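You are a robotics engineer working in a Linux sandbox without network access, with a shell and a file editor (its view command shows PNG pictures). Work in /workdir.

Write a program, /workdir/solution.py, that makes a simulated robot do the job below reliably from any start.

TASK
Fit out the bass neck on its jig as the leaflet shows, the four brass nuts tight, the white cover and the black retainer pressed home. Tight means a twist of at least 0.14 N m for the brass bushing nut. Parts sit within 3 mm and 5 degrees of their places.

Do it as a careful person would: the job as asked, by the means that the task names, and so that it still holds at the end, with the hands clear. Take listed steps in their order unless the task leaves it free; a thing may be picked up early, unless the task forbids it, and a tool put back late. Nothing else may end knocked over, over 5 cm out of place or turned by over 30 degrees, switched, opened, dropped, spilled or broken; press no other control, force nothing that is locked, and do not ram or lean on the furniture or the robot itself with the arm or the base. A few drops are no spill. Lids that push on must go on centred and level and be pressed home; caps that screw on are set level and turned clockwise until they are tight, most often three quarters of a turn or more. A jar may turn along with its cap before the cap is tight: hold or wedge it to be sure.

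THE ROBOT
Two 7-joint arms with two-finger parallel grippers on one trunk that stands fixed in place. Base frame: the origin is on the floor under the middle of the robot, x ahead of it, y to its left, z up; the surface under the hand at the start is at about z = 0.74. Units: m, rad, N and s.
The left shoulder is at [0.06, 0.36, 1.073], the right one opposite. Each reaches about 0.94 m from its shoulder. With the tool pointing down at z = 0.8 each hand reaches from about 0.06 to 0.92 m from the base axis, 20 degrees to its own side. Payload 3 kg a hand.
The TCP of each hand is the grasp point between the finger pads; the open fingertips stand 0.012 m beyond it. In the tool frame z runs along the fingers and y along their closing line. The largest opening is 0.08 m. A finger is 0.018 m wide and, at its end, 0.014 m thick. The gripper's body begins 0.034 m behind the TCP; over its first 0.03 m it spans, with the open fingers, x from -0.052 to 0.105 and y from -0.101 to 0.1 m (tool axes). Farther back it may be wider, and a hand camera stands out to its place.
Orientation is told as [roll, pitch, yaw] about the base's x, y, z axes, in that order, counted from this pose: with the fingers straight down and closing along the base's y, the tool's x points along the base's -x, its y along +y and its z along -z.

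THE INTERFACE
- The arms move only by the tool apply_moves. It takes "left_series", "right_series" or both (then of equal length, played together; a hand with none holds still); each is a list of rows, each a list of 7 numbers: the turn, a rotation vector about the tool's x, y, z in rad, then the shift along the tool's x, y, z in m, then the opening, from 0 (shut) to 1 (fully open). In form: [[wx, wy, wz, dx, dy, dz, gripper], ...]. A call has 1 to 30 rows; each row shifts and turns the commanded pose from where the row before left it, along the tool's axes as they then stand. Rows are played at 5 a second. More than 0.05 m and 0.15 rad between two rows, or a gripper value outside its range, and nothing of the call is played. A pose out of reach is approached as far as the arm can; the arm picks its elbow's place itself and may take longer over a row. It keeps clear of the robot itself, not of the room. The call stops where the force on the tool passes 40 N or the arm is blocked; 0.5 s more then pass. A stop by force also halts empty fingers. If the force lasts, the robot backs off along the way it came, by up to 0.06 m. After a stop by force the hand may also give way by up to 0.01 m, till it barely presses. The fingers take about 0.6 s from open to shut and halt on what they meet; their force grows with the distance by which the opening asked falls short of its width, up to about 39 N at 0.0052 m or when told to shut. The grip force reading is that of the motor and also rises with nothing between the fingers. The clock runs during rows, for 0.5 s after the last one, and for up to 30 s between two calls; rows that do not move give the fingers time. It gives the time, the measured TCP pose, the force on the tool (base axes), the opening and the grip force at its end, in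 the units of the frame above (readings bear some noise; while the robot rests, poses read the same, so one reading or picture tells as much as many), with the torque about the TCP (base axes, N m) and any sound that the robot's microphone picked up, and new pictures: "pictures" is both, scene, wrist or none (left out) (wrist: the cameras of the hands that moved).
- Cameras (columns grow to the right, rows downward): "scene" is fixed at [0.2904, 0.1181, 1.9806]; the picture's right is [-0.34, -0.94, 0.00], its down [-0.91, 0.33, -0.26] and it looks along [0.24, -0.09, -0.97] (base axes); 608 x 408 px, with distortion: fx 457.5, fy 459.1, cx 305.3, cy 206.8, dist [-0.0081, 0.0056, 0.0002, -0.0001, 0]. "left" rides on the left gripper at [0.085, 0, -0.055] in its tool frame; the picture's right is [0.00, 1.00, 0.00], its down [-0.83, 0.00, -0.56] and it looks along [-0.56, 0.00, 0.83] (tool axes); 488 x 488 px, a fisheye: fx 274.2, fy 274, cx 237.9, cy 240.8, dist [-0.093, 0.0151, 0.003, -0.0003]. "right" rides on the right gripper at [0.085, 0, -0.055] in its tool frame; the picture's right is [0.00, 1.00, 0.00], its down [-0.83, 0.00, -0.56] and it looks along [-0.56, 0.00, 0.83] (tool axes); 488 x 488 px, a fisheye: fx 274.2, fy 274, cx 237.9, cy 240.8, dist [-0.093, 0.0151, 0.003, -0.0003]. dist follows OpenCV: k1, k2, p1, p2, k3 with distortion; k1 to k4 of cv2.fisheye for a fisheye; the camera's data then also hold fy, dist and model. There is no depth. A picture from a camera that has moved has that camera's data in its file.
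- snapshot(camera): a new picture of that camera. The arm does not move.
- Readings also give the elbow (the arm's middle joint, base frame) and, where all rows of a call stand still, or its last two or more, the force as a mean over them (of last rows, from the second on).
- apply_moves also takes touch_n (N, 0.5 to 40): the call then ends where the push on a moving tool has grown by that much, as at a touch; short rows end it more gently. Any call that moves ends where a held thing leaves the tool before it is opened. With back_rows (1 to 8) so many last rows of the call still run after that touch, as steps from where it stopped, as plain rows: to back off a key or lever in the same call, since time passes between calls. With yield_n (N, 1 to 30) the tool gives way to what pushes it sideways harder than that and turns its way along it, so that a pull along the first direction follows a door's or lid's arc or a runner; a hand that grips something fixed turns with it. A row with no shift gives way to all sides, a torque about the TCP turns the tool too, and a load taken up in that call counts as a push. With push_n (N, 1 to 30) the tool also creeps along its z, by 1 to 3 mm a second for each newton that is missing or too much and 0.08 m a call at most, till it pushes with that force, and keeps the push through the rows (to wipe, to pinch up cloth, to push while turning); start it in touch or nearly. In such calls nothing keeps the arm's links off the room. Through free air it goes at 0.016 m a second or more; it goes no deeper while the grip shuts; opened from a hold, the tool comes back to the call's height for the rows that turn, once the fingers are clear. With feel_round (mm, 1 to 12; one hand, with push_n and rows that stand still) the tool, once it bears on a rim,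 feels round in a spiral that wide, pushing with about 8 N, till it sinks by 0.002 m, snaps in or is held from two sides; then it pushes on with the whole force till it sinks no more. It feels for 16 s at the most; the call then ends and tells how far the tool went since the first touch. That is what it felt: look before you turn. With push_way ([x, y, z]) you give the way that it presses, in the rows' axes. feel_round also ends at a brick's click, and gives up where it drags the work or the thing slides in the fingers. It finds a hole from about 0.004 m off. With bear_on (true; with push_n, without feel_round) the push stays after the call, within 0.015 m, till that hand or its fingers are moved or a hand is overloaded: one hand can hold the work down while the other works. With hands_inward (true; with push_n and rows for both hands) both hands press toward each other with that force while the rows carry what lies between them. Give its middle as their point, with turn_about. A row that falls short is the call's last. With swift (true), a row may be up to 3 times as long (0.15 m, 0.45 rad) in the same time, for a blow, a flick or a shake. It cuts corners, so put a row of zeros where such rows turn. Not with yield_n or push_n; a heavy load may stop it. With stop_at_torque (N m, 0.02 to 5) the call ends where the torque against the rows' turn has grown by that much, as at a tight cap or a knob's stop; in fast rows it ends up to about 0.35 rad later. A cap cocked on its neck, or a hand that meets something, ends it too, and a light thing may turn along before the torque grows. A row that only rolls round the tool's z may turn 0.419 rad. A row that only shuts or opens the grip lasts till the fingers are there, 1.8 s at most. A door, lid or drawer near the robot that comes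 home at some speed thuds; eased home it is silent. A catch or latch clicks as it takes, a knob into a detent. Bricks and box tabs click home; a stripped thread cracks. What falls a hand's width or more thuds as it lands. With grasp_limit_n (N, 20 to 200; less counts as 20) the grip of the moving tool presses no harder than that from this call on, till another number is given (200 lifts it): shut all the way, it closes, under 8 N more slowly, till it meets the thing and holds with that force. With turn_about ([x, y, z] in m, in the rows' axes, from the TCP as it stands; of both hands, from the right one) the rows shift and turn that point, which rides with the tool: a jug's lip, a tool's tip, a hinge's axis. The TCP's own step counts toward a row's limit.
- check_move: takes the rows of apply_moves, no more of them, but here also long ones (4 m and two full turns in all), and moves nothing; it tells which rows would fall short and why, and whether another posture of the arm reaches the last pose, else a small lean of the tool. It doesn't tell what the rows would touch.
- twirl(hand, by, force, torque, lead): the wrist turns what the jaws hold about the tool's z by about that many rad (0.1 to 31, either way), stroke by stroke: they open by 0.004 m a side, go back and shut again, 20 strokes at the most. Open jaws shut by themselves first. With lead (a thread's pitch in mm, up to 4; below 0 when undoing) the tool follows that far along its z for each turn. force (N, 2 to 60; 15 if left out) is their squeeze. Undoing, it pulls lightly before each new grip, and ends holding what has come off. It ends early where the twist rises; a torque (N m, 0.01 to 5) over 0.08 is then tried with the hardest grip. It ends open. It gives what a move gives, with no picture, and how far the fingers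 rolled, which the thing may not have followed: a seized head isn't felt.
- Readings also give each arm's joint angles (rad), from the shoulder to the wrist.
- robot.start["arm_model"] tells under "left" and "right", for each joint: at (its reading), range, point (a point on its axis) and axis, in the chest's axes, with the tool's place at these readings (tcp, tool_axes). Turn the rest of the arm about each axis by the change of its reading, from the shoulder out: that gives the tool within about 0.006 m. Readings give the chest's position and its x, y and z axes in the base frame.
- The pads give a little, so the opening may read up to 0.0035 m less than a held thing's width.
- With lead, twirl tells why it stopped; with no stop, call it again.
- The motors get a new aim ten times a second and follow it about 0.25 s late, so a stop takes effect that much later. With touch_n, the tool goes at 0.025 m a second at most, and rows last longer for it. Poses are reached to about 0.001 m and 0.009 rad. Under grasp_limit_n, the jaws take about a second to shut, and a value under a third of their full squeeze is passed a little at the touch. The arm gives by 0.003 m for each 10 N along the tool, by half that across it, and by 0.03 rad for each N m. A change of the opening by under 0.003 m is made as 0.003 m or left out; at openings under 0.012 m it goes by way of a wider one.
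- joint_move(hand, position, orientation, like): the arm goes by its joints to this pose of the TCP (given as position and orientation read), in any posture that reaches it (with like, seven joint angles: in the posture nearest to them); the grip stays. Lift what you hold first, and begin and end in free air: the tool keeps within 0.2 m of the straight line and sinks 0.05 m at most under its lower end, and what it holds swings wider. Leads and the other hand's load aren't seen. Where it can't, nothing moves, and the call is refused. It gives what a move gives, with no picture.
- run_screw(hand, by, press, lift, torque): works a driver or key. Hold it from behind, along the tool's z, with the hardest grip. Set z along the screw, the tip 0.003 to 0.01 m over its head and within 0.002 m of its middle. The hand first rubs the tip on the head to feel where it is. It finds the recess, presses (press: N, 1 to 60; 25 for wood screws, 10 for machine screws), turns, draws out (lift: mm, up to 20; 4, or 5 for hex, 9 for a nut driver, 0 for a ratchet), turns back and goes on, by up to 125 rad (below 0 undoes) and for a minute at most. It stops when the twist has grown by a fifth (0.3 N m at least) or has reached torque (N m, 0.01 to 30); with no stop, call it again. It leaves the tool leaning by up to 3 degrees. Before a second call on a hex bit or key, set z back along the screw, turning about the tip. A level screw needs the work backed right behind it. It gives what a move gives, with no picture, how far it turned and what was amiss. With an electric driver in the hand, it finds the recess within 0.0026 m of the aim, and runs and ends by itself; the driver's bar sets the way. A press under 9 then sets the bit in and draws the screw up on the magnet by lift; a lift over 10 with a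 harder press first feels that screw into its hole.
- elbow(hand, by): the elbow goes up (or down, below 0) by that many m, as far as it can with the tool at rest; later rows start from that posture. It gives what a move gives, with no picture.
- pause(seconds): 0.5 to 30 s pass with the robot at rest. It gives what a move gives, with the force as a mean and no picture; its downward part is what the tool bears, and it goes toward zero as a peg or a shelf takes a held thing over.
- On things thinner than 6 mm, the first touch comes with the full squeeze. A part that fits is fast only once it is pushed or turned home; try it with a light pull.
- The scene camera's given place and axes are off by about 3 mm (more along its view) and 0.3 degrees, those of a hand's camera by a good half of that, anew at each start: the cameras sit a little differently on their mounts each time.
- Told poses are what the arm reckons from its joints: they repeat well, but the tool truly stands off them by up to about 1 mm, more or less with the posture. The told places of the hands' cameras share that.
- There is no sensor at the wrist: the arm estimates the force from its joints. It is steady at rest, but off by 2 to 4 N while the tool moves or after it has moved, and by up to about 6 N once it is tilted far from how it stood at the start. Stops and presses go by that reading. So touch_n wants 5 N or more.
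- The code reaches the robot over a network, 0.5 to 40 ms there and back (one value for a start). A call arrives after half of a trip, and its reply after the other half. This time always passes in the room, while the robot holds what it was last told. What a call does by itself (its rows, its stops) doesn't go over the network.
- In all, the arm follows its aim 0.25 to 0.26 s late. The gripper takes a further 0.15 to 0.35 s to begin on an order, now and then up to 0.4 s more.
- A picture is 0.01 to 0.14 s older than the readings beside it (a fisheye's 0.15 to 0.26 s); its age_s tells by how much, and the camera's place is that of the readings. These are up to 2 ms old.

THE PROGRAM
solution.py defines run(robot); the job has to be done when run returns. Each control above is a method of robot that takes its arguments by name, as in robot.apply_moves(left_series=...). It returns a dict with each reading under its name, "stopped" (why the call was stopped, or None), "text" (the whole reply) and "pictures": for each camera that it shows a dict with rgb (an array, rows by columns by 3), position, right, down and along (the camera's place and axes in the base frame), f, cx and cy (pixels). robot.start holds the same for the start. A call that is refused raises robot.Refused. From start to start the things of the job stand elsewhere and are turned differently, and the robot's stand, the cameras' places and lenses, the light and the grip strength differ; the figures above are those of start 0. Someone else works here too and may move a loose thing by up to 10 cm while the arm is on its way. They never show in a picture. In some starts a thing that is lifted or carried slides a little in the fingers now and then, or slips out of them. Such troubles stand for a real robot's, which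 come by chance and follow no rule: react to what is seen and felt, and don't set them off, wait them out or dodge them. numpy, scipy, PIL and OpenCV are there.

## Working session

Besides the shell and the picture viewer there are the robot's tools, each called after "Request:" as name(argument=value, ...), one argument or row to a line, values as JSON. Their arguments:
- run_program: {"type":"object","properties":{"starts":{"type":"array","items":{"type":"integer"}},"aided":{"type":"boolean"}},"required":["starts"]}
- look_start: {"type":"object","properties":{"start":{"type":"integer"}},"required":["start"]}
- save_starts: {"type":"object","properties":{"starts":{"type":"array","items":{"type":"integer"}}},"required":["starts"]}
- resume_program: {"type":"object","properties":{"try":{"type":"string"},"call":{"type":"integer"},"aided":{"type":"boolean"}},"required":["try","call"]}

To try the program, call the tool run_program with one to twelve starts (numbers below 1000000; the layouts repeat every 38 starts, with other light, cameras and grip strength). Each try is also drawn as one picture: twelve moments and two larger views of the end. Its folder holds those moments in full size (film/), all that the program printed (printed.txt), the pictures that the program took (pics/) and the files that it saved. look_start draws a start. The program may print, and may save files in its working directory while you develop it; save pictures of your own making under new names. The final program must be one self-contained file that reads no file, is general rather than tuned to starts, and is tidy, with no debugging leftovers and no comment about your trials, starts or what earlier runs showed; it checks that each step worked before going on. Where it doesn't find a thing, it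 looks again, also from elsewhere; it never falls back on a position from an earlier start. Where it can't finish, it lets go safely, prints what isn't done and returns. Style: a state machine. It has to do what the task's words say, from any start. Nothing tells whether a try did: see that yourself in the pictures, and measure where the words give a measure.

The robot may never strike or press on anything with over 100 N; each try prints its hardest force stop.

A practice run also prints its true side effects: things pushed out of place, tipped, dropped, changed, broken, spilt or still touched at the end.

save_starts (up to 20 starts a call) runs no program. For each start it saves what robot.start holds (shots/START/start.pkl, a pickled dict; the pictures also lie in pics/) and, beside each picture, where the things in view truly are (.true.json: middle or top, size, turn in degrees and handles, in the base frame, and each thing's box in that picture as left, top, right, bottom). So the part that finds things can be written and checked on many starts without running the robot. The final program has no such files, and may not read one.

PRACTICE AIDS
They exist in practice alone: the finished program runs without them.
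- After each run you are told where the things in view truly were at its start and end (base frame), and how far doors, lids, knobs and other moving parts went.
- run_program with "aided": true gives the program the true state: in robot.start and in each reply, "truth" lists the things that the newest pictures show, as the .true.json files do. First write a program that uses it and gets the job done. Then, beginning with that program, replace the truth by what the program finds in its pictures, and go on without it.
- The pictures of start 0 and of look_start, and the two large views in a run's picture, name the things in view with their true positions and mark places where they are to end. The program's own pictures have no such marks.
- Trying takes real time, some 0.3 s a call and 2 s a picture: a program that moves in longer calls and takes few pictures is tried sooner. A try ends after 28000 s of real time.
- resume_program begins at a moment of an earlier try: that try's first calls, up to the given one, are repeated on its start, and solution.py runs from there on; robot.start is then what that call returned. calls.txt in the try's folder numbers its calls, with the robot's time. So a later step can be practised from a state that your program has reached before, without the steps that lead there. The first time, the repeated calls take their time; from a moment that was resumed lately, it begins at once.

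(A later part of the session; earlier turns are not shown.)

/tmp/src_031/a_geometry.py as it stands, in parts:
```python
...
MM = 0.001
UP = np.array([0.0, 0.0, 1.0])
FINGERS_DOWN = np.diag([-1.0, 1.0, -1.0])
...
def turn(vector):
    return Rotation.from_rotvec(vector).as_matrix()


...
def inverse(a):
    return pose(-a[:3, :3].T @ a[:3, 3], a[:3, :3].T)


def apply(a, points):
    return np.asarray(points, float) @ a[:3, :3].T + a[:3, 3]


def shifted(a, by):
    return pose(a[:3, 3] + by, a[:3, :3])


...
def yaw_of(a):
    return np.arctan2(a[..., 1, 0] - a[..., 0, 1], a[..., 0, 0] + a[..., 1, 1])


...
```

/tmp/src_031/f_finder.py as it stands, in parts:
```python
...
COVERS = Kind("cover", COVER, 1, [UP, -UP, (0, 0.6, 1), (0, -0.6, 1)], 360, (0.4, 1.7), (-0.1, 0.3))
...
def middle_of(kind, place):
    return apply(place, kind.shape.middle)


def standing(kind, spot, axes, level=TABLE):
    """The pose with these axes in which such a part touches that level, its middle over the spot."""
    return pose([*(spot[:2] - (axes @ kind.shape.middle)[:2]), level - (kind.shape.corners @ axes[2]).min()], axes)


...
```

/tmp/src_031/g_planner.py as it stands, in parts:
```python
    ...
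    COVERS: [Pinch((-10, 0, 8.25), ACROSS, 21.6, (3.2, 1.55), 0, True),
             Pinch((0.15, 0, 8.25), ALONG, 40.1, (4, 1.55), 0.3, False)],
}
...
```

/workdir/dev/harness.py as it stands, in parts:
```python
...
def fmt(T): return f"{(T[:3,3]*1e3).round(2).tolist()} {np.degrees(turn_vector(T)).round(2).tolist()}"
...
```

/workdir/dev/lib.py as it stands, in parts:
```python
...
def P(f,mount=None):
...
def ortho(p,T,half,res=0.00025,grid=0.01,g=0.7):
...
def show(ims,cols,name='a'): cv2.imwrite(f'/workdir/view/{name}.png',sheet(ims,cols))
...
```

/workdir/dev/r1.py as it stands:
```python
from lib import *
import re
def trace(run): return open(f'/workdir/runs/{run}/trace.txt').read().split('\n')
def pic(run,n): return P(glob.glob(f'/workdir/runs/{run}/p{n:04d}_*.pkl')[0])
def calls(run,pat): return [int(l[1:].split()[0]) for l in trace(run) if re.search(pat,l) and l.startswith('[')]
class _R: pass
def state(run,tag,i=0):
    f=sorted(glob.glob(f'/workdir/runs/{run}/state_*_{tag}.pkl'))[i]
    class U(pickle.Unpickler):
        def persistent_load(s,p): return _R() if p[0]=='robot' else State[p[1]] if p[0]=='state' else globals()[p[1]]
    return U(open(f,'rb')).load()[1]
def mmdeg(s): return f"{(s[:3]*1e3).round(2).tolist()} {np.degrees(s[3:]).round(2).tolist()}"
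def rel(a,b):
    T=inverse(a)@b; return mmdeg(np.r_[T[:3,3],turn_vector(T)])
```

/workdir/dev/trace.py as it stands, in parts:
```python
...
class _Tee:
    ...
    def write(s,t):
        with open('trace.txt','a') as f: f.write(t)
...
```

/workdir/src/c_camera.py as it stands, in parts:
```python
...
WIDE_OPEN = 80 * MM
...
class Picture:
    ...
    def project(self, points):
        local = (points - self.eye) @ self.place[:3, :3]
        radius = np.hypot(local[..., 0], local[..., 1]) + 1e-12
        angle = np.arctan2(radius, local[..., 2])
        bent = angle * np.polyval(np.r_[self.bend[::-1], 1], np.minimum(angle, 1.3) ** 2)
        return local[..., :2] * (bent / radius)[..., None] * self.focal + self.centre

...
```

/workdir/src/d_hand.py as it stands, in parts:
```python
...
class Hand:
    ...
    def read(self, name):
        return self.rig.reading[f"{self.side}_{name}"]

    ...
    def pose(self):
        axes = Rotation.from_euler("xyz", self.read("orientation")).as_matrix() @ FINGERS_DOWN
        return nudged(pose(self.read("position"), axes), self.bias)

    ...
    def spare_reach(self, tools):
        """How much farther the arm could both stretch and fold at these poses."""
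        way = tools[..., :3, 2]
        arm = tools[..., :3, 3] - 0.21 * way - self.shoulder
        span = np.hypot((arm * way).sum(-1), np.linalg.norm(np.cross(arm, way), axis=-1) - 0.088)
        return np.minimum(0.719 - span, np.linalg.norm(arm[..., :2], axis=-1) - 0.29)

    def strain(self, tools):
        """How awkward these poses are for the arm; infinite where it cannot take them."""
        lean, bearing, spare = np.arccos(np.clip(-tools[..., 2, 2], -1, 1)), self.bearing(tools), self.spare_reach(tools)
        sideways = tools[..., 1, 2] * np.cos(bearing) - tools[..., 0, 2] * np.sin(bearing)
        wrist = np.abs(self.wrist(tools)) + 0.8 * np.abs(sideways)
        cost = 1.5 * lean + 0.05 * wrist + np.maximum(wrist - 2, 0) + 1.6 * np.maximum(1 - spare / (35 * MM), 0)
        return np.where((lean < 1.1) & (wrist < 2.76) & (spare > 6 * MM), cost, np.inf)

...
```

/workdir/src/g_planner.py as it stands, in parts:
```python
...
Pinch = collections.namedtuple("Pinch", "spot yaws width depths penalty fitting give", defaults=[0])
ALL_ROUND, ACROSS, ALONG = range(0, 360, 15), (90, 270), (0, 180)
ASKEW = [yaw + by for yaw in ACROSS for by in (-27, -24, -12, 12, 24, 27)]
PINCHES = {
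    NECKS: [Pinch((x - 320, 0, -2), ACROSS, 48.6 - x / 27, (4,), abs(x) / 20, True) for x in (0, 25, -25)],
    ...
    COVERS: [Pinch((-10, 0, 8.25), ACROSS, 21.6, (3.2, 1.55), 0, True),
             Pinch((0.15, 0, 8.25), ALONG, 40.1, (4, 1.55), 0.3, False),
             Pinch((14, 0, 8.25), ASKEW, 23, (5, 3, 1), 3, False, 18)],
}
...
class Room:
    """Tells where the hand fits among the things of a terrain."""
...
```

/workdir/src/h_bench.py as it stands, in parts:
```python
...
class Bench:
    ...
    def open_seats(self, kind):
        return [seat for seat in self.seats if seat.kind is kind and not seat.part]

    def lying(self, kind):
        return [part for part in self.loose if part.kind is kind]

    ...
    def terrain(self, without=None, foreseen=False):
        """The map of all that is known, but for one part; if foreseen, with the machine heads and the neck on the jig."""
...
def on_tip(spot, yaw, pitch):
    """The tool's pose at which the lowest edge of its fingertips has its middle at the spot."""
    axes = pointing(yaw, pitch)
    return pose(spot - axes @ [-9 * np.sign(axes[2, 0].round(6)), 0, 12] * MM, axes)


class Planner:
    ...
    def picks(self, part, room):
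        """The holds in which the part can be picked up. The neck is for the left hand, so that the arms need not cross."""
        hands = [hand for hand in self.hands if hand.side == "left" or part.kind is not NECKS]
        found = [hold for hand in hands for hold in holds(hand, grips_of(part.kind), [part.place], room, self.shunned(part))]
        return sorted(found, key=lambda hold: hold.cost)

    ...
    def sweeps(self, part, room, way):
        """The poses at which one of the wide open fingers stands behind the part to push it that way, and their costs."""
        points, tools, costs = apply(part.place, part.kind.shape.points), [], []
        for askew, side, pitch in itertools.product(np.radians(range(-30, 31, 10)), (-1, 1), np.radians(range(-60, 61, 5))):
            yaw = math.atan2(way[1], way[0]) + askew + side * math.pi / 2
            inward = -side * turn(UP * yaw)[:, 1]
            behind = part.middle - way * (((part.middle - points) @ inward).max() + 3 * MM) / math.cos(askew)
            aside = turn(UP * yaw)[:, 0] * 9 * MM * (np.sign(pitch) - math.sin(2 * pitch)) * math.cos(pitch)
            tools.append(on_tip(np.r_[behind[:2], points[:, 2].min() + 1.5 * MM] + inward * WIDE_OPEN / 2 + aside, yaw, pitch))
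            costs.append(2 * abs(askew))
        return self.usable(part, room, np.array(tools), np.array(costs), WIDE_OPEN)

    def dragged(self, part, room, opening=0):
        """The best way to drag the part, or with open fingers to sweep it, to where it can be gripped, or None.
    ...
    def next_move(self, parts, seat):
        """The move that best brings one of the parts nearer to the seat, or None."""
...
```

```bash
cd /workdir; sed -n '48,52p' runs/032_start111/log.txt | cut -c1-420; head -12 runs/032_start187/trace.txt | cut -c1-250; python3 - <<'E'
p='src/g_planner.py'; s=open(p).read()
s=s.replace("""40.1, (4, 1.55), 0.3, False),
             Pinch((14, 0, 8.25), ASKEW, 23, (5, 3, 1), 3, False, 18)],""","""40.1, (4, 1.55), 0.3, False)],""")
s=s.replace("ASKEW = [yaw + by for yaw in ACROSS for by in (-27, -24, -12, 12, 24, 27)]\n","")
assert 'ASKEW' not in s
open(p,'w').write(s)
E
cd dev; cat > q28.py <<'E'
from r1 import *
job=state('031_start111','COVER',0); b=job.fitter.bench; part=b.lying(COVERS)[0]; L=b.leaflet
pl=job.planner; h=pl.hands[0]
for dy in (0,2,4,6,8,10):
  b.leaflet=shifted(L,np.array([0,dy*MM,0])); room=Room(b.terrain(part)); out=[]
  for ang in range(-120,-50,5):
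    way=np.array([math.cos(math.radians(ang)),math.sin(math.radians(ang)),0])
    T,c=pl.sweeps(part,room,way)
    out+=[(ang,round(math.degrees(yaw_of(t[:3,:3]@FINGERS_DOWN))),round(math.degrees(math.acos(-t[2,2]))),round(h.spare_reach(t)*1e3)) for t in T]
  m=pl.dragged(part,room,WIDE_OPEN)
  print(dy,out,m and (m.cost,m.shift))
E
python3 q28.py
```

```text
48 t=138.0 apply_moves {'right_series': '1 rows sum [0.0, 0.0, 0.0, 0.0, 0.0, 0.0] g=0.362'} -> stop=None position=[0.8922, -0.2352, 0.7982] orientation=[0.0, 0.783, -2.773] force=[1.1, 0.5, 0.7] torque=[-0.1, 0.03, -0.12] width=0.0286 grasp_force=0.1 joint angles=[-0.309, 1.318, 0.586, 1.157, -1.061, 0.099, -2.822] :: 
49 t=139.2 apply_moves {'right_series': '2 rows sum [0.0028, 0.0006, -0.0022, -0.0222, 0.0002, 0.021] g=0.362'} -> stop=None position=[0.8922, -0.2359, 0.7674] orientation=[-0.005, 0.789, -2.777] force=[-0.2, 2.3, -1.4] torque=[-0.23, -0.23, -0.35] width=0.0286 grasp_force=0.1 joint angles=[-0.29, 1.4, 0.581, 1.086, -1.056, 0.079, -2.85] :: 
50 t=140.3 apply_moves {'right_series': '3 rows sum [0.0002, -0.0012, -0.0018, -0.0001, -0.0001, 0.0149] g=0.362', 'touch_n': 7} -> stop=None position=[0.9014, -0.2323, 0.7564] orientation=[-0.005, 0.787, -2.773] force=[1.6, 1.2, -0.5] torque=[-0.05, 0.1, -0.23] width=0.0286 grasp_force=0.1 joint angles=[-0.272, 1.478, 0.63, 0.986, -1.025, 0.117, -2.937] :: 
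51 t=141.4 apply_moves {'right_series': '1 rows sum [0.0, 0.0, 0.0, 0.0, 0.0, 0.0] g=0.000'} -> stop=None position=[0.9014, -0.2322, 0.7565] orientation=[-0.005, 0.787, -2.773] force=[1.6, 0.8, -0.6] torque=[0.08, 0.1, -0.21] width=0.0 grasp_force=21.4 joint angles=[-0.272, 1.477, 0.63, 0.988, -1.025, 0.117, -2.936] :: 
52 t=142.5 apply_moves {'right_series': '1 rows sum [0.0, 0.0, 0.0, 0.0, 0.0, 0.0] g=0.362'} -> stop=None position=[0.9014, -0.2322, 0.7565] orientation=[-0.005, 0.787, -2.773] force=[1.7, 0.8, -0.6] torque=[0.07, 0.09, -0.22] width=0.029 grasp_force=0.1 joint angles=[-0.272, 1.477, 0.63, 0.986, -1.025, 0.117, -2.936] :: 
[37 t=76]  found in 33s [('mach', [535.0, -136.0, 767.0], np.float64(0.64), 0), ('mach', [523.0, -220.0, 767.0], np.float64(0.61), 0), ('mach', [560.0, -344.0, 767.0], np.float64(0.6), 0), ('mach', [658.0, -421.0, 767.0], np.float64(0.6), 0), ('cove'
[41 t=114]  examine machine head [502.71, -230.5, 740.03] [-0.0, -0.0, 26.3] -> ['[502.99, -230.29, 739.9] [-0.0, -0.0, 26.18]']
[45 t=123]  examine machine head [537.36, -345.81, 739.95] [-0.0, 0.0, 4.91] -> ['[537.48, -345.74, 739.78] [-0.0, 0.0, 4.79]']
[49 t=131]  examine machine head [667.5, -441.48, 739.95] [-0.0, -0.0, 115.49] -> ['[667.04, -441.08, 739.9] [-0.0, -0.0, 115.5]']
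[56 t=148]  examine bone nut [809.86, 115.56, 739.95] [-0.0, -0.0, 109.42] -> ['[810.03, 115.05, 739.99] [-0.0, -0.0, 109.21]']
[60 t=157]  examine brass nut [600.44, -162.43, 740.05] [-0.0, -0.0, 4.64] -> ['[600.14, -162.03, 740.14] [-0.0, -0.0, 5.86]']
[66 t=176]  examine brass nut [858.96, -387.32, 740.01] [-0.0, -0.0, 39.81] -> ['[858.04, -387.46, 740.12] [-0.22, 0.67, -17.7]']
[71 t=193]  examine brass nut [883.25, -347.71, 740.03] [-0.0, -0.0, 31.84] -> ['[882.32, -347.76, 739.96] [-0.0, -0.0, 31.63]']
[76 t=210]  examine brass nut [875.97, -220.94, 740.02] [-0.0, -0.0, 31.09] -> ['[875.21, -221.11, 739.89] [-0.0, -0.0, 30.47]']
[80 t=217]  examine washer [675.5, -228.63, 755.95] [-0.0, -0.0, -0.26] -> ['[675.4, -228.76, 756.0] [-0.0, -0.0, -0.04]']
[84 t=224]  examine washer [675.23, -280.5, 755.96] [-0.0, -0.0, 0.04] -> ['[675.68, -280.78, 756.03] [-0.0, -0.0, -0.46]']
[88 t=231]  examine washer [675.72, -177.01, 756.0] [-0.0, 0.0, -0.15] -> ['[675.43, -176.75, 756.01] [-0.0, -0.0, 0.66]']
0 [] None
2 [(-80, -160, 50, 13), (-70, -160, 50, 15), (-60, -160, 45, 15), (-60, -160, 50, 17), (-55, -165, 50, 21)] None
4 [(-90, -160, 50, 10), (-80, -160, 50, 13), (-70, -160, 45, 13), (-70, -160, 50, 15), (-65, -165, 50, 19), (-60, -160, 45, 15), (-60, -160, 50, 17), (-55, -165, 45, 20), (-55, -165, 50, 21)] (np.float64(7.692903765472125), array([ 0.01243607, -0.04636102,  0.        ]))
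6 [(-100, -160, 50, 7), (-95, -165, 50, 13), (-90, -160, 45, 8), (-90, -160, 50, 10), (-85, -165, 50, 15), (-80, -160, 40, 7), (-80, -160, 45, 11), (-80, -160, 50, 13), (-75, -165, 45, 15), (-75, -165, 50, 17), (-70, -170, 50, 21), (-70, -160, 40, 9), (-70, -160, 45, 13), (-70, -160, 50, 15), (-65, -165, 45, 17), (-65, -165, 50, 19), (-60, -170, 50, 23), (-60, -160, 40, 11), (-60, -160, 45, 15), (-60, -160, 50, 17), (-55, -165, 40, 16), (-55, -165, 45, 20), (-55, -165, 50, 21)] (np.float64(7.6431020407591745), array([ 0.01243607, -0.04636102,  0.        ]))
8 [(-105, -165, 50, 10), (-100, -160, 50, 7), (-95, -165, 45, 11), (-95, -165, 50, 13), (-90, -170, 50, 17), (-90, -160, 45, 8), (-90, -160, 50, 10), (-85, -165, 40, 10), (-85, -165, 45, 13), (-85, -165, 50, 15), (-80, -170, 50, 19), (-80, -160, 40, 7), (-80, -160, 45, 11), (-80, -160, 50, 13), (-75, -165, 40, 12), (-75, -165, 45, 15), (-75, -165, 50, 17), (-70, -170, 45, 20), (-70, -170, 50, 21), (-70, -160, 40, 9), (-70, -160, 45, 13), (-70, -160, 50, 15), (-65, -165, 35, 8), (-65, -165, 40, 14), (-65, -165, 45, 17), (-65, -165, 50, 19), (-60, -170, 45, 22), (-60, -170, 50, 23), (-60, -160, 40, 11), (-60, -160, 45, 15), (-60, -160, 50, 17), (-55, -175, 50, 28), (-55, -165, 35, 11), (-55, -165, 40, 16), (-55, -165, 45, 20), (-55, -165, 50, 21)] (np.float64(6.773818949579783), array([ 1.32081590e-05, -4.79999982e-02,  0.00000000e+00]))
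10 [(-110, -170, 50, 12), (-105, -165, 45, 8), (-105, -165, 50, 10), (-100, -170, 45, 14), (-100, -170, 50, 15), (-100, -160, 50, 7), (-95, -165, 40, 7), (-95, -165, 45, 11), (-95, -165, 50, 13), (-90, -170, 45, 16), (-90, -170, 50, 17), (-90, -160, 45, 8), (-90, -160, 50, 10), (-85, -175, 50, 21), (-85, -165, 40, 10), (-85, -165, 45, 13), (-85, -165, 50, 15), (-80, -170, 40, 14), (-80, -170, 45, 18), (-80, -170, 50, 19), (-80, -160, 40, 7), (-80, -160, 45, 11), (-80, -160, 50, 13), (-75, -175, 50, 23), (-75, -165, 35, 6), (-75, -165, 40, 12), (-75, -165, 45, 15), (-75, -165, 50, 17), (-70, -170, 40, 16), (-70, -170, 45, 20), (-70, -170, 50, 21), (-70, -160, 40, 9), (-70, -160, 45, 13), (-70, -160, 50, 15), (-65, -175, 45, 24), (-65, -175, 50, 25), (-65, -165, 35, 8), (-65, -165, 40, 14), (-65, -165, 45, 17), (-65, -165, 50, 19), (-60, -170, 35, 13), (-60, -170, 40, 19), (-60, -170, 45, 22), (-60, -170, 50, 23), (-60, -160, 40, 11), (-60, -160, 45, 15), (-60, -160, 50, 17), (-55, -175, 40, 23), (-55, -175, 45, 27), (-55, -175, 50, 28), (-55, -165, 35, 11), (-55, -165, 40, 16), (-55, -165, 45, 20), (-55, -165, 50, 21)] (np.float64(6.695579173411878), array([ 1.32081590e-05, -4.79999982e-02,  0.00000000e+00]))
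```

```bash
cd /workdir/dev; cat > q29.py <<'E'
from r1 import *
for run in ('029_start73','031_start111','032_start35','032_start73','032_start111','032_start149','032_start187'):
    b=state(run,'CLEAR',0).fitter.bench; print(run,fmt(b.leaflet),(apply(b.leaflet,[0,.022,.05])*1e3).round(1), fmt(b.lying(COVERS)[0].place))
run='031_start111'; b=state(run,'COVER',0).fitter.bench
F=b.leaflet@pose([0,.002,0],turn([math.atan2(1,.4),0,0]))@pose([0,.05,0])
show([ortho(pic(run,n),F,(.03,.06),res=.0002,grid=.005) for n in (744,748,750,752,754,756)],6)
E
python3 q29.py
```

```text
029_start73 [852.41, -154.0, 740.0] [-0.0, -0.0, -96.83] [ 874.3 -156.6  790. ] [925.08, -229.88, 739.96] [-0.0, -0.0, 177.28]
031_start111 [851.55, -151.0, 740.0] [-0.0, -0.0, -96.93] [ 873.4 -153.7  790. ] [924.36, -229.41, 740.0] [-0.0, -0.0, 177.24]
032_start35 [851.23, -151.0, 740.0] [-0.0, -0.0, -97.2] [ 873.1 -153.8  790. ] [924.26, -229.01, 739.98] [-0.0, -0.0, 176.59]
032_start73 [852.13, -154.0, 740.0] [-0.0, -0.0, -96.73] [ 874.  -156.6  790. ] [925.08, -229.86, 739.95] [-0.0, -0.0, 176.96]
032_start111 [851.58, -151.0, 740.0] [-0.0, -0.0, -96.95] [ 873.4 -153.7  790. ] [924.37, -229.1, 740.0] [-0.0, -0.0, 177.04]
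032_start149 [851.96, -151.0, 740.0] [-0.0, -0.0, -96.85] [ 873.8 -153.6  790. ] [924.93, -228.12, 740.07] [-0.0, -0.0, 177.14]
032_start187 [852.54, -151.0, 740.0] [-0.0, -0.0, -96.58] [ 874.4 -153.5  790. ] [924.71, -228.71, 740.03] [-0.0, -0.0, 177.09]
```

View /workdir/view/a.png

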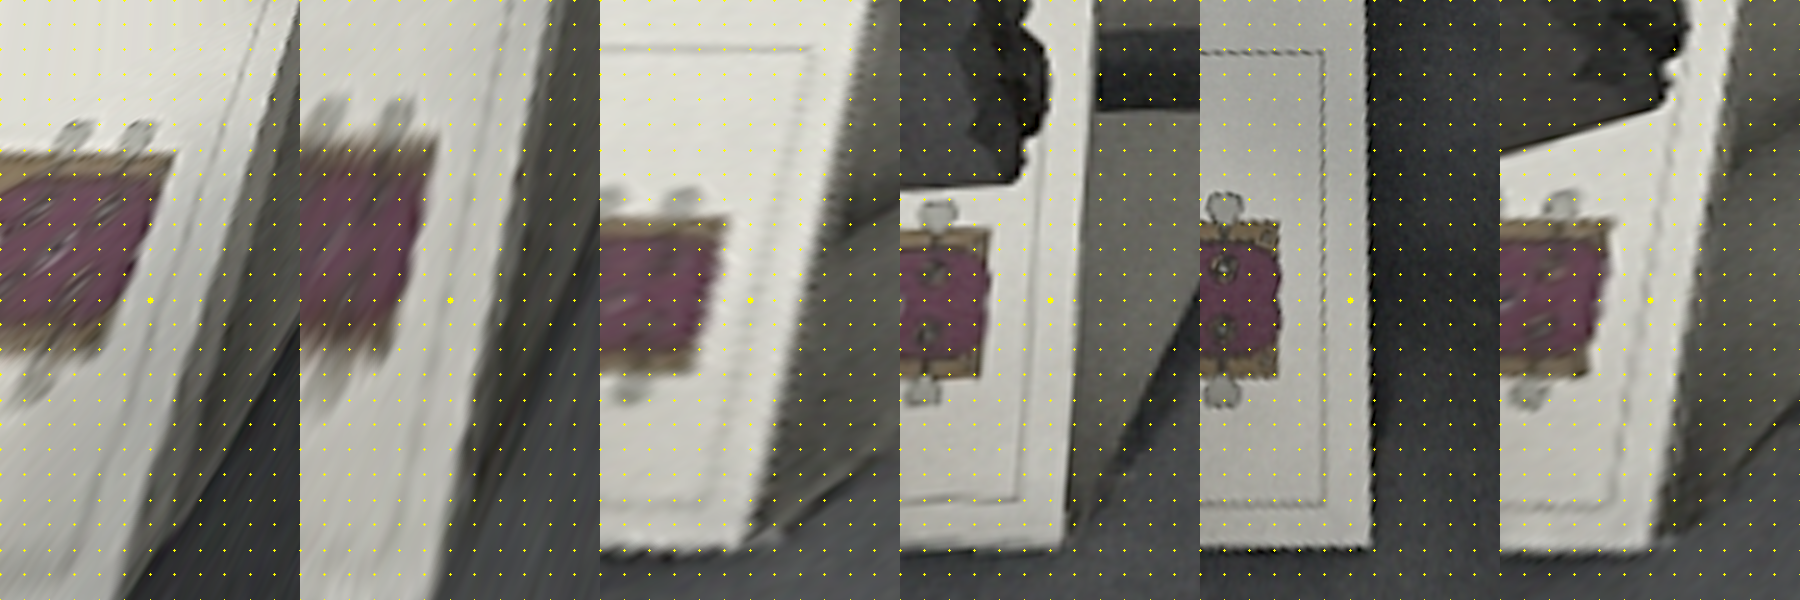

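```bash
cd /workdir; python3 - <<'E'
p='src/d_hand.py'; s=open(p).read()
s=s.replace("(wrist < 2.76)","(wrist < np.where(lean > 0.75, 3, 2.65))")
s=s.replace('''        """How awkward these poses are for the arm; infinite where it cannot take them."""''','''        """How awkward these poses are for the arm; infinite where it cannot take them.

        With the tool leaning far, the forearm shares the last joint's turn.
        """''')
open(p,'w').write(s)
p='src/h_bench.py'; s=open(p).read()
a='''            tools.append(on_tip(np.r_[behind[:2], points[:, 2].min() + 1.5 * MM] + inward * WIDE_OPEN / 2 + aside, yaw, pitch))
'''
b='''            behind[2] = points[:, 2].min() + 1.5 * MM
            tools.append(on_tip(behind + inward * WIDE_OPEN / 2 + aside, yaw, pitch))
'''
assert a in s; s=s.replace(a,b)
s=s.replace("np.radians(range(-30, 31, 10)), (-1, 1)","np.radians(range(-30, 31, 5)), (-1, 1)")
open(p,'w').write(s)
E
cd dev; cat > q30.py <<'E'
from r1 import *
import time
def tell(m): return m and (type(m).__name__,round(float(m.cost),2))+((m.opening,m.shift.round(3).tolist(),'yaw',round(math.degrees(yaw_of(m.tool[:3,:3]@FINGERS_DOWN))),'lean',round(math.degrees(math.acos(-m.tool[2,2]))),'spare',round(m.hand.spare_reach(m.tool)*1e3),round(m.hand.spare_reach(shifted(m.tool,m.shift))*1e3)) if isinstance(m,Drag) else ())
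for run in ('029_start73','031_start111','032_start35','032_start73','032_start111','032_start149','032_start187'):
    job=state(run,'CLEAR',0); b=job.fitter.bench; part=b.lying(COVERS)[0]; pl=job.planner; t=time.time(); seat=b.open_seats(COVERS)[0]
    m=pl.next_move([part],seat); print(run,tell(m),round(time.time()-t))
    if m and run[-3:]=='111':
        P0=shifted(part.place,m.shift)
        for roll,yaw in itertools.product((0,.8,-.8),(0,.3,-.3)):
            part.place=standing(COVERS,middle_of(COVERS,P0)[:2],turn(UP*yaw)@P0[:3,:3]@turn([roll,0,0])); t=time.time()
            print('     ',roll,yaw,tell(pl.next_move([part],seat)),round(time.time()-t))
E
python3 q30.py
```

```text
029_start73 None 2
031_start111 None 2
032_start35 None 2
032_start73 None 2
032_start111 None 2
032_start149 None 2
032_start187 None 2
```

```bash
cd /workdir/dev; cat > q31.py <<'E'
from r1 import *
for run in ('029_start73','031_start111'):
  job=state(run,'CLEAR',0); b=job.fitter.bench; part=b.lying(COVERS)[0]; P0=part.place
  pl=job.planner; h=pl.hands[0]; room=Room(b.terrain(part))
  for ang in range(-105,-30,15):
    way=np.array([math.cos(math.radians(ang)),math.sin(math.radians(ang)),0]); part.place=P0
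    T,c=pl.sweeps(part,room,way)
    print(ang,[(round(math.degrees(yaw_of(t[:3,:3]@FINGERS_DOWN))),round(math.degrees(math.acos(-t[2,2]))),[round(h.spare_reach(shifted(t,way*d*MM))*1e3) for d in (0,24,48,80)],[bool(np.isfinite(h.strain(shifted(t,way*d*MM)))) for d in (24,48,80)]) for t in T])
    o=[]
    for d in (16,24,32,40,48,80):
        part.place=shifted(P0,way*d*MM); o.append((d,len(pl.picks(part,room))))
    print('    picks',o)
E
python3 q31.py
```

```text
-105 []
    picks [(16, 0), (24, 0), (32, 0), (40, 0), (48, 20), (80, 31)]
-90 []
    picks [(16, 0), (24, 0), (32, 0), (40, 0), (48, 13), (80, 15)]
-75 []
    picks [(16, 0), (24, 0), (32, 0), (40, 0), (48, 2), (80, 0)]
-60 [(-155, 50, [14, 4, -6, -20], [False, False, False]), (-150, 45, [7, -3, -14, -28], [False, False, False]), (-150, 50, [10, 0, -10, -25], [False, False, False])]
    picks [(16, 0), (24, 0), (32, 0), (40, 0), (48, 0), (80, 0)]
-45 [(-155, 45, [15, 0, -15, -36], [False, False, False]), (-155, 50, [17, 3, -12, -32], [False, False, False]), (-150, 45, [10, -4, -20, -41], [False, False, False]), (-150, 50, [14, -1, -16, -37], [False, False, False])]
    picks [(16, 0), (24, 0), (32, 0), (40, 0), (48, 0), (80, 0)]
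-105 []
    picks [(16, 0), (24, 0), (32, 0), (40, 0), (48, 22), (80, 31)]
-90 []
    picks [(16, 0), (24, 0), (32, 0), (40, 0), (48, 14), (80, 15)]
-75 [(-155, 50, [11, 7, 3, -4], [True, False, False]), (-150, 50, [7, 3, -2, -9], [False, False, False])]
    picks [(16, 0), (24, 0), (32, 0), (40, 0), (48, 3), (80, 0)]
-60 [(-155, 45, [11, 2, -8, -23], [False, False, False]), (-155, 50, [14, 5, -5, -19], [False, False, False]), (-150, 45, [7, -3, -13, -28], [False, False, False]), (-150, 50, [10, 1, -9, -24], [False, False, False])]
    picks [(16, 0), (24, 0), (32, 0), (40, 0), (48, 0), (80, 0)]
-45 [(-160, 50, [21, 7, -8, -28], [True, False, False]), (-155, 45, [15, 1, -14, -35], [False, False, False]), (-155, 50, [18, 4, -11, -32], [False, False, False]), (-150, 45, [11, -4, -19, -40], [False, False, False]), (-150, 50, [14, 0, -15, -36], [False, False, False])]
    picks [(16, 0), (24, 0), (32, 0), (40, 0), (48, 0), (80, 0)]
```

```bash
cd /workdir/dev; cat > q29.py <<'E'
from r1 import *
run='031_start111'; b=state(run,'COVER',0).fitter.bench; ims=[]
for slope in (.5,.58,.66):
    F=b.leaflet@pose([0,.000,0],turn([math.atan2(1,slope),0,0]))@pose([0,.06,0])
    ims+=[ortho(pic(run,n),F,(.03,.07),res=.0004,grid=.01) for n in (744,748,750,752,754,756)]
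show(ims,9)
E
python3 q29.py; grep -n "def grown" -B3 -A8 ../src/*.py; grep -n "def add" -A14 ../src/e_scene.py ../src/c_camera.py ../src/a_geometry.py
```

```text
../src/e_scene.py-45-            roof[(mask > 0) & ~standing & ((roof == 0) | (roof > bottom))] = bottom
../src/e_scene.py-46-            self.height[window][raised], self.surface[window][raised] = top, surface
../src/e_scene.py-47-
../src/e_scene.py:48:    def grown(self, margin):
../src/e_scene.py-49-        """The same map with everything wider by the margin."""
../src/e_scene.py-50-        other, size = copy.copy(self), 2 * round(margin / MM) + 1
../src/e_scene.py-51-        other.height = cv2.dilate(self.height, cv2.getStructuringElement(cv2.MORPH_ELLIPSE, (size, size)))
../src/e_scene.py-52-        return other
../src/e_scene.py-53-
../src/e_scene.py-54-    def hides(self, points, eye):
../src/e_scene.py-55-        ways, hidden = unit(eye - points), np.zeros(len(points), bool)
../src/e_scene.py-56-        for step in (2, 4, 6, 9, 12, 16, 21, 27, 34, 42, 52, 64, 80, 100, 130, 170):
../src/e_scene.py:35:    def add(self, shape, place, surfaces=CLUTTER):
../src/e_scene.py-36-        for corners, surface in zip(shape.solids, np.broadcast_to(surfaces, len(shape.solids))):
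../src/e_scene.py-37-            points = apply(place, corners)
../src/e_scene.py-38-            rows, columns = self.cells(points)
../src/e_scene.py-39-            window = np.s_[rows.min():rows.max() + 1, columns.min():columns.max() + 1]
../src/e_scene.py-40-            mask = np.zeros(self.height[window].shape, np.uint8)
../src/e_scene.py-41-            cv2.fillConvexPoly(mask, cv2.convexHull(np.c_[columns - columns.min(), rows - rows.min()].astype(np.int32)), 1)
../src/e_scene.py-42-            bottom, top, floor, roof = points[:, 2].min(), points[:, 2].max(), self.floor[window], self.roof[window]
../src/e_scene.py-43-            standing, raised = (mask > 0) & (bottom < floor + 4 * MM), (mask > 0) & (self.height[window] < top)
../src/e_scene.py-44-            floor[standing] = np.maximum(floor[standing], top)
../src/e_scene.py-45-            roof[(mask > 0) & ~standing & ((roof == 0) | (roof > bottom))] = bottom
../src/e_scene.py-46-            self.height[window][raised], self.surface[window][raised] = top, surface
../src/e_scene.py-47-
../src/e_scene.py-48-    def grown(self, margin):
../src/e_scene.py-49-        """The same map with everything wider by the margin."""
```

View /workdir/view/a.png

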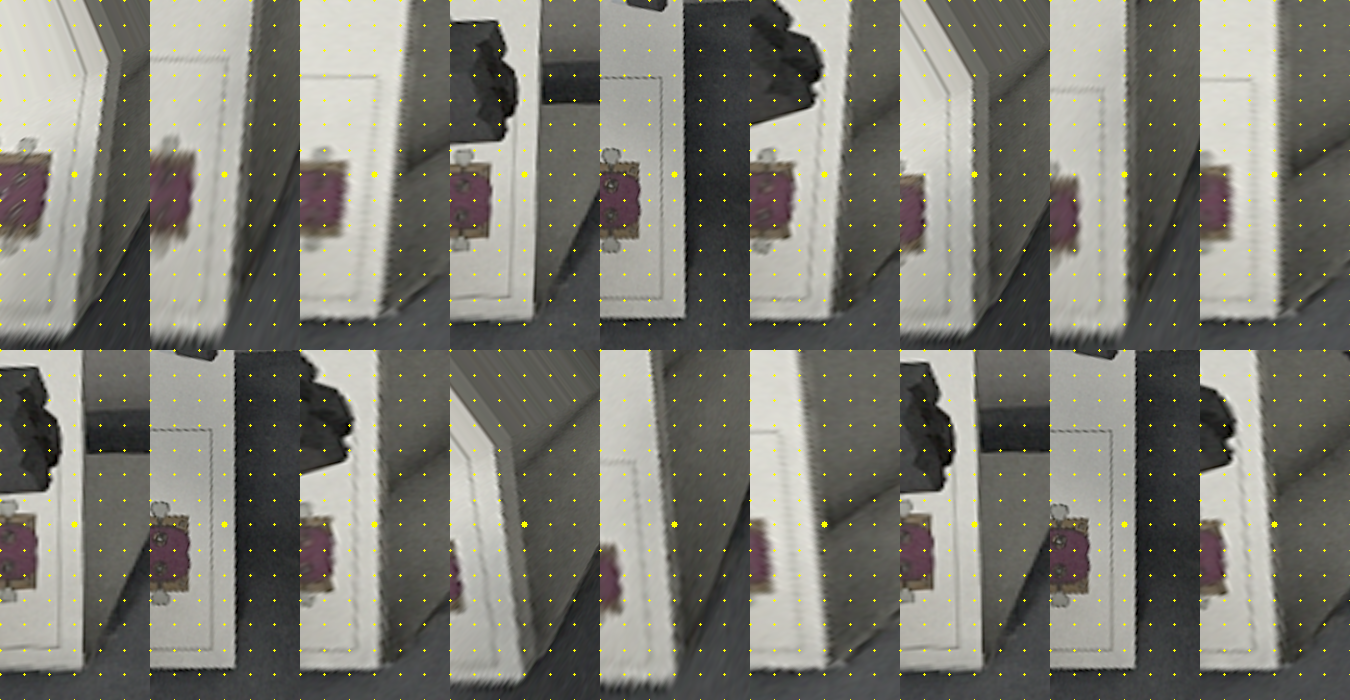

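```bash
cd /workdir/dev; cat > q32.py <<'E'
from r1 import *
ims=[]
for run in ('031_start100','031_start101','031_start118','031_start132','031_start109','029_start77','029_start84','029_start87','031_start121'):
    b=state(run,'CLEAR',0).fitter.bench; mount=state(run,'CLEAR',0).fitter.rig.right.mount
    F=b.leaflet@pose([0,.000,0],turn([math.atan2(1,.58),0,0]))@pose([0,.06,0])
    pics=[P(f,mount) for f in sorted(glob.glob(f'/workdir/runs/{run}/p00*_right.pkl'))[:14]]
    good=[]
    for p in pics:
        uv=p.project(apply(F,[[0,-.06,0],[0,.06,0]])); 
        if np.isfinite(uv).all() and (np.abs(uv-244)<215).all() and uv[:,1].min()>20: good.append((apply(inverse(F),p.eye)[0]/max(apply(inverse(F),p.eye)[2],.01),p))
    good.sort(key=lambda g:g[0]); print(run,[round(g[0],1) for g in good])
    for g in (good[:1]+good[-1:]): ims.append(ortho(g[1],F,(.03,.07),res=.0004,grid=.01))
show(ims,10)
E
python3 q32.py
```

```text
031_start100 [np.float64(-0.8), np.float64(-0.8), np.float64(-0.2), np.float64(-0.2), np.float64(0.9)]
031_start101 [np.float64(-0.8), np.float64(-0.7), np.float64(-0.4), np.float64(-0.1), np.float64(0.6), np.float64(0.9)]
031_start118 [np.float64(-0.9), np.float64(-0.5), np.float64(-0.2), np.float64(-0.2), np.float64(-0.2), np.float64(0.2), np.float64(0.9), np.float64(1.2), np.float64(3.9)]
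031_start132 [np.float64(-0.8), np.float64(-0.5), np.float64(0.1), np.float64(0.3), np.float64(1.5)]
031_start109 [np.float64(-0.8), np.float64(-0.5), np.float64(0.1), np.float64(0.4), np.float64(1.1)]
029_start77 [np.float64(-0.6), np.float64(-0.6), np.float64(-0.6), np.float64(0.1), np.float64(0.4), np.float64(0.4), np.float64(1.6)]
029_start84 [np.float64(-0.9), np.float64(-0.6), np.float64(-0.2), np.float64(0.3), np.float64(1.0)]
029_start87 [np.float64(-0.5), np.float64(-0.5), np.float64(-0.5), np.float64(-0.0), np.float64(0.1), np.float64(1.6)]
031_start121 [np.float64(-0.7), np.float64(-0.5), np.float64(-0.1), np.float64(0.4), np.float64(1.2), np.float64(1.3)]
```

View /workdir/view/a.png

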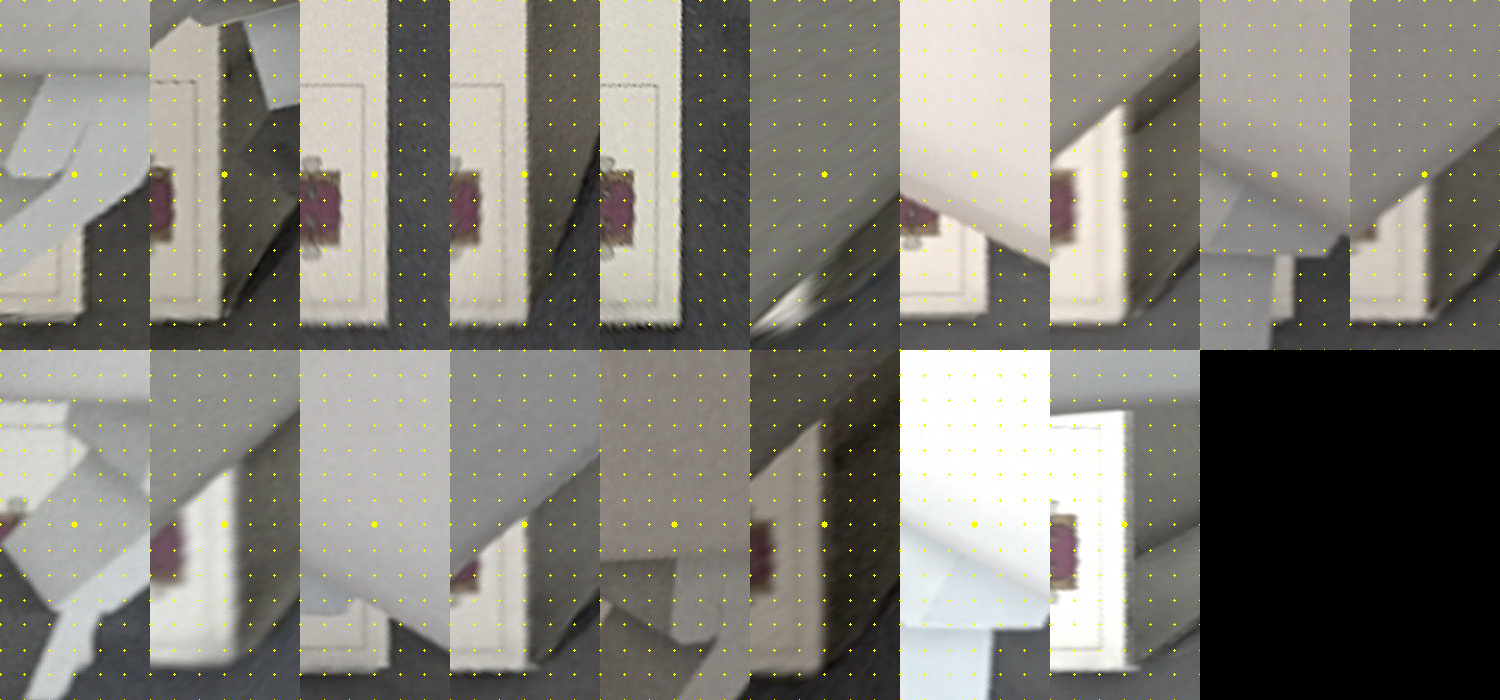

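```bash
cd /workdir; grep -n "LEAFLET" -r src | head; grep -n -B3 -A6 "^LEAFLET" src/b_models.py; wc -l src/*.py; cat dev/q30.py
```

```text
src/b_models.py:37:LEAFLET = Shape([(box(440, 200 - 0.4 * z, -215, 100 + 0.2 * z), 0, z + 10) for z in range(0, 290, 10)], cell=10, spacing=500)
src/h_bench.py:115:        things += [(LEAFLET, self.leaflet, CLUTTER)] + [(BOARD, self.board, WOOD)] * (self.board is not None)
34-BOARD = Shape([(box(219.7, 169.6), -8, 0), (box(30, 30, -70, 52), 0, 11.5), (box(36, 11, 0, 52), 0, 8)]
35-              + [(box(4.5, 24, x, 52), 0, 5) for x in (65.5, 75.5)]
36-              + [(box(9, 29, x, -55), 0, 8) for x in (-78, -26, 26, 78)], cell=0.5, spacing=4)
37:LEAFLET = Shape([(box(440, 200 - 0.4 * z, -215, 100 + 0.2 * z), 0, z + 10) for z in range(0, 290, 10)], cell=10, spacing=500)
38-
39-# Loose parts: the origin lies on the main axis, at the bottom.
40-MACHINE_HEAD = Shape([(box(20, 22), 0, 1.2), (box(23.6, 26), 1.2, 14.1), (disc(13.7), 14.1, 36), (disc(8.9), 36, 53.4),
41-                      (box(22, 4.2, 22.5), 9.6, 11.6),
42-                      (mirrored([(57.8, 10.4), (52, 13.8), (46.1, 14.3), (33.5, 5.1)]), 10, 11.6)], creases=False)
43-WASHER = Shape([(disc(22.6, sides=36), 0, 1.5)], [(disc(14.7), 0, 1.5)])
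   186 src/a_geometry.py
    48 src/b_models.py
   197 src/c_camera.py
   217 src/d_hand.py
   207 src/e_scene.py
   335 src/f_finder.py
   249 src/g_planner.py
   324 src/h_bench.py
   686 src/i_skills.py
   161 src/j_job.py
  2610 total
from r1 import *
import time
def tell(m): return m and (type(m).__name__,round(float(m.cost),2))+((m.opening,m.shift.round(3).tolist(),'yaw',round(math.degrees(yaw_of(m.tool[:3,:3]@FINGERS_DOWN))),'lean',round(math.degrees(math.acos(-m.tool[2,2]))),'spare',round(m.hand.spare_reach(m.tool)*1e3),round(m.hand.spare_reach(shifted(m.tool,m.shift))*1e3)) if isinstance(m,Drag) else ())
for run in ('029_start73','031_start111','032_start35','032_start73','032_start111','032_start149','032_start187'):
    job=state(run,'CLEAR',0); b=job.fitter.bench; part=b.lying(COVERS)[0]; pl=job.planner; t=time.time(); seat=b.open_seats(COVERS)[0]
    m=pl.next_move([part],seat); print(run,tell(m),round(time.time()-t))
    if m and run[-3:]=='111':
        P0=shifted(part.place,m.shift)
        for roll,yaw in itertools.product((0,.8,-.8),(0,.3,-.3)):
            part.place=standing(COVERS,middle_of(COVERS,P0)[:2],turn(UP*yaw)@P0[:3,:3]@turn([roll,0,0])); t=time.time()
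            print('     ',roll,yaw,tell(pl.next_move([part],seat)),round(time.time()-t))
```

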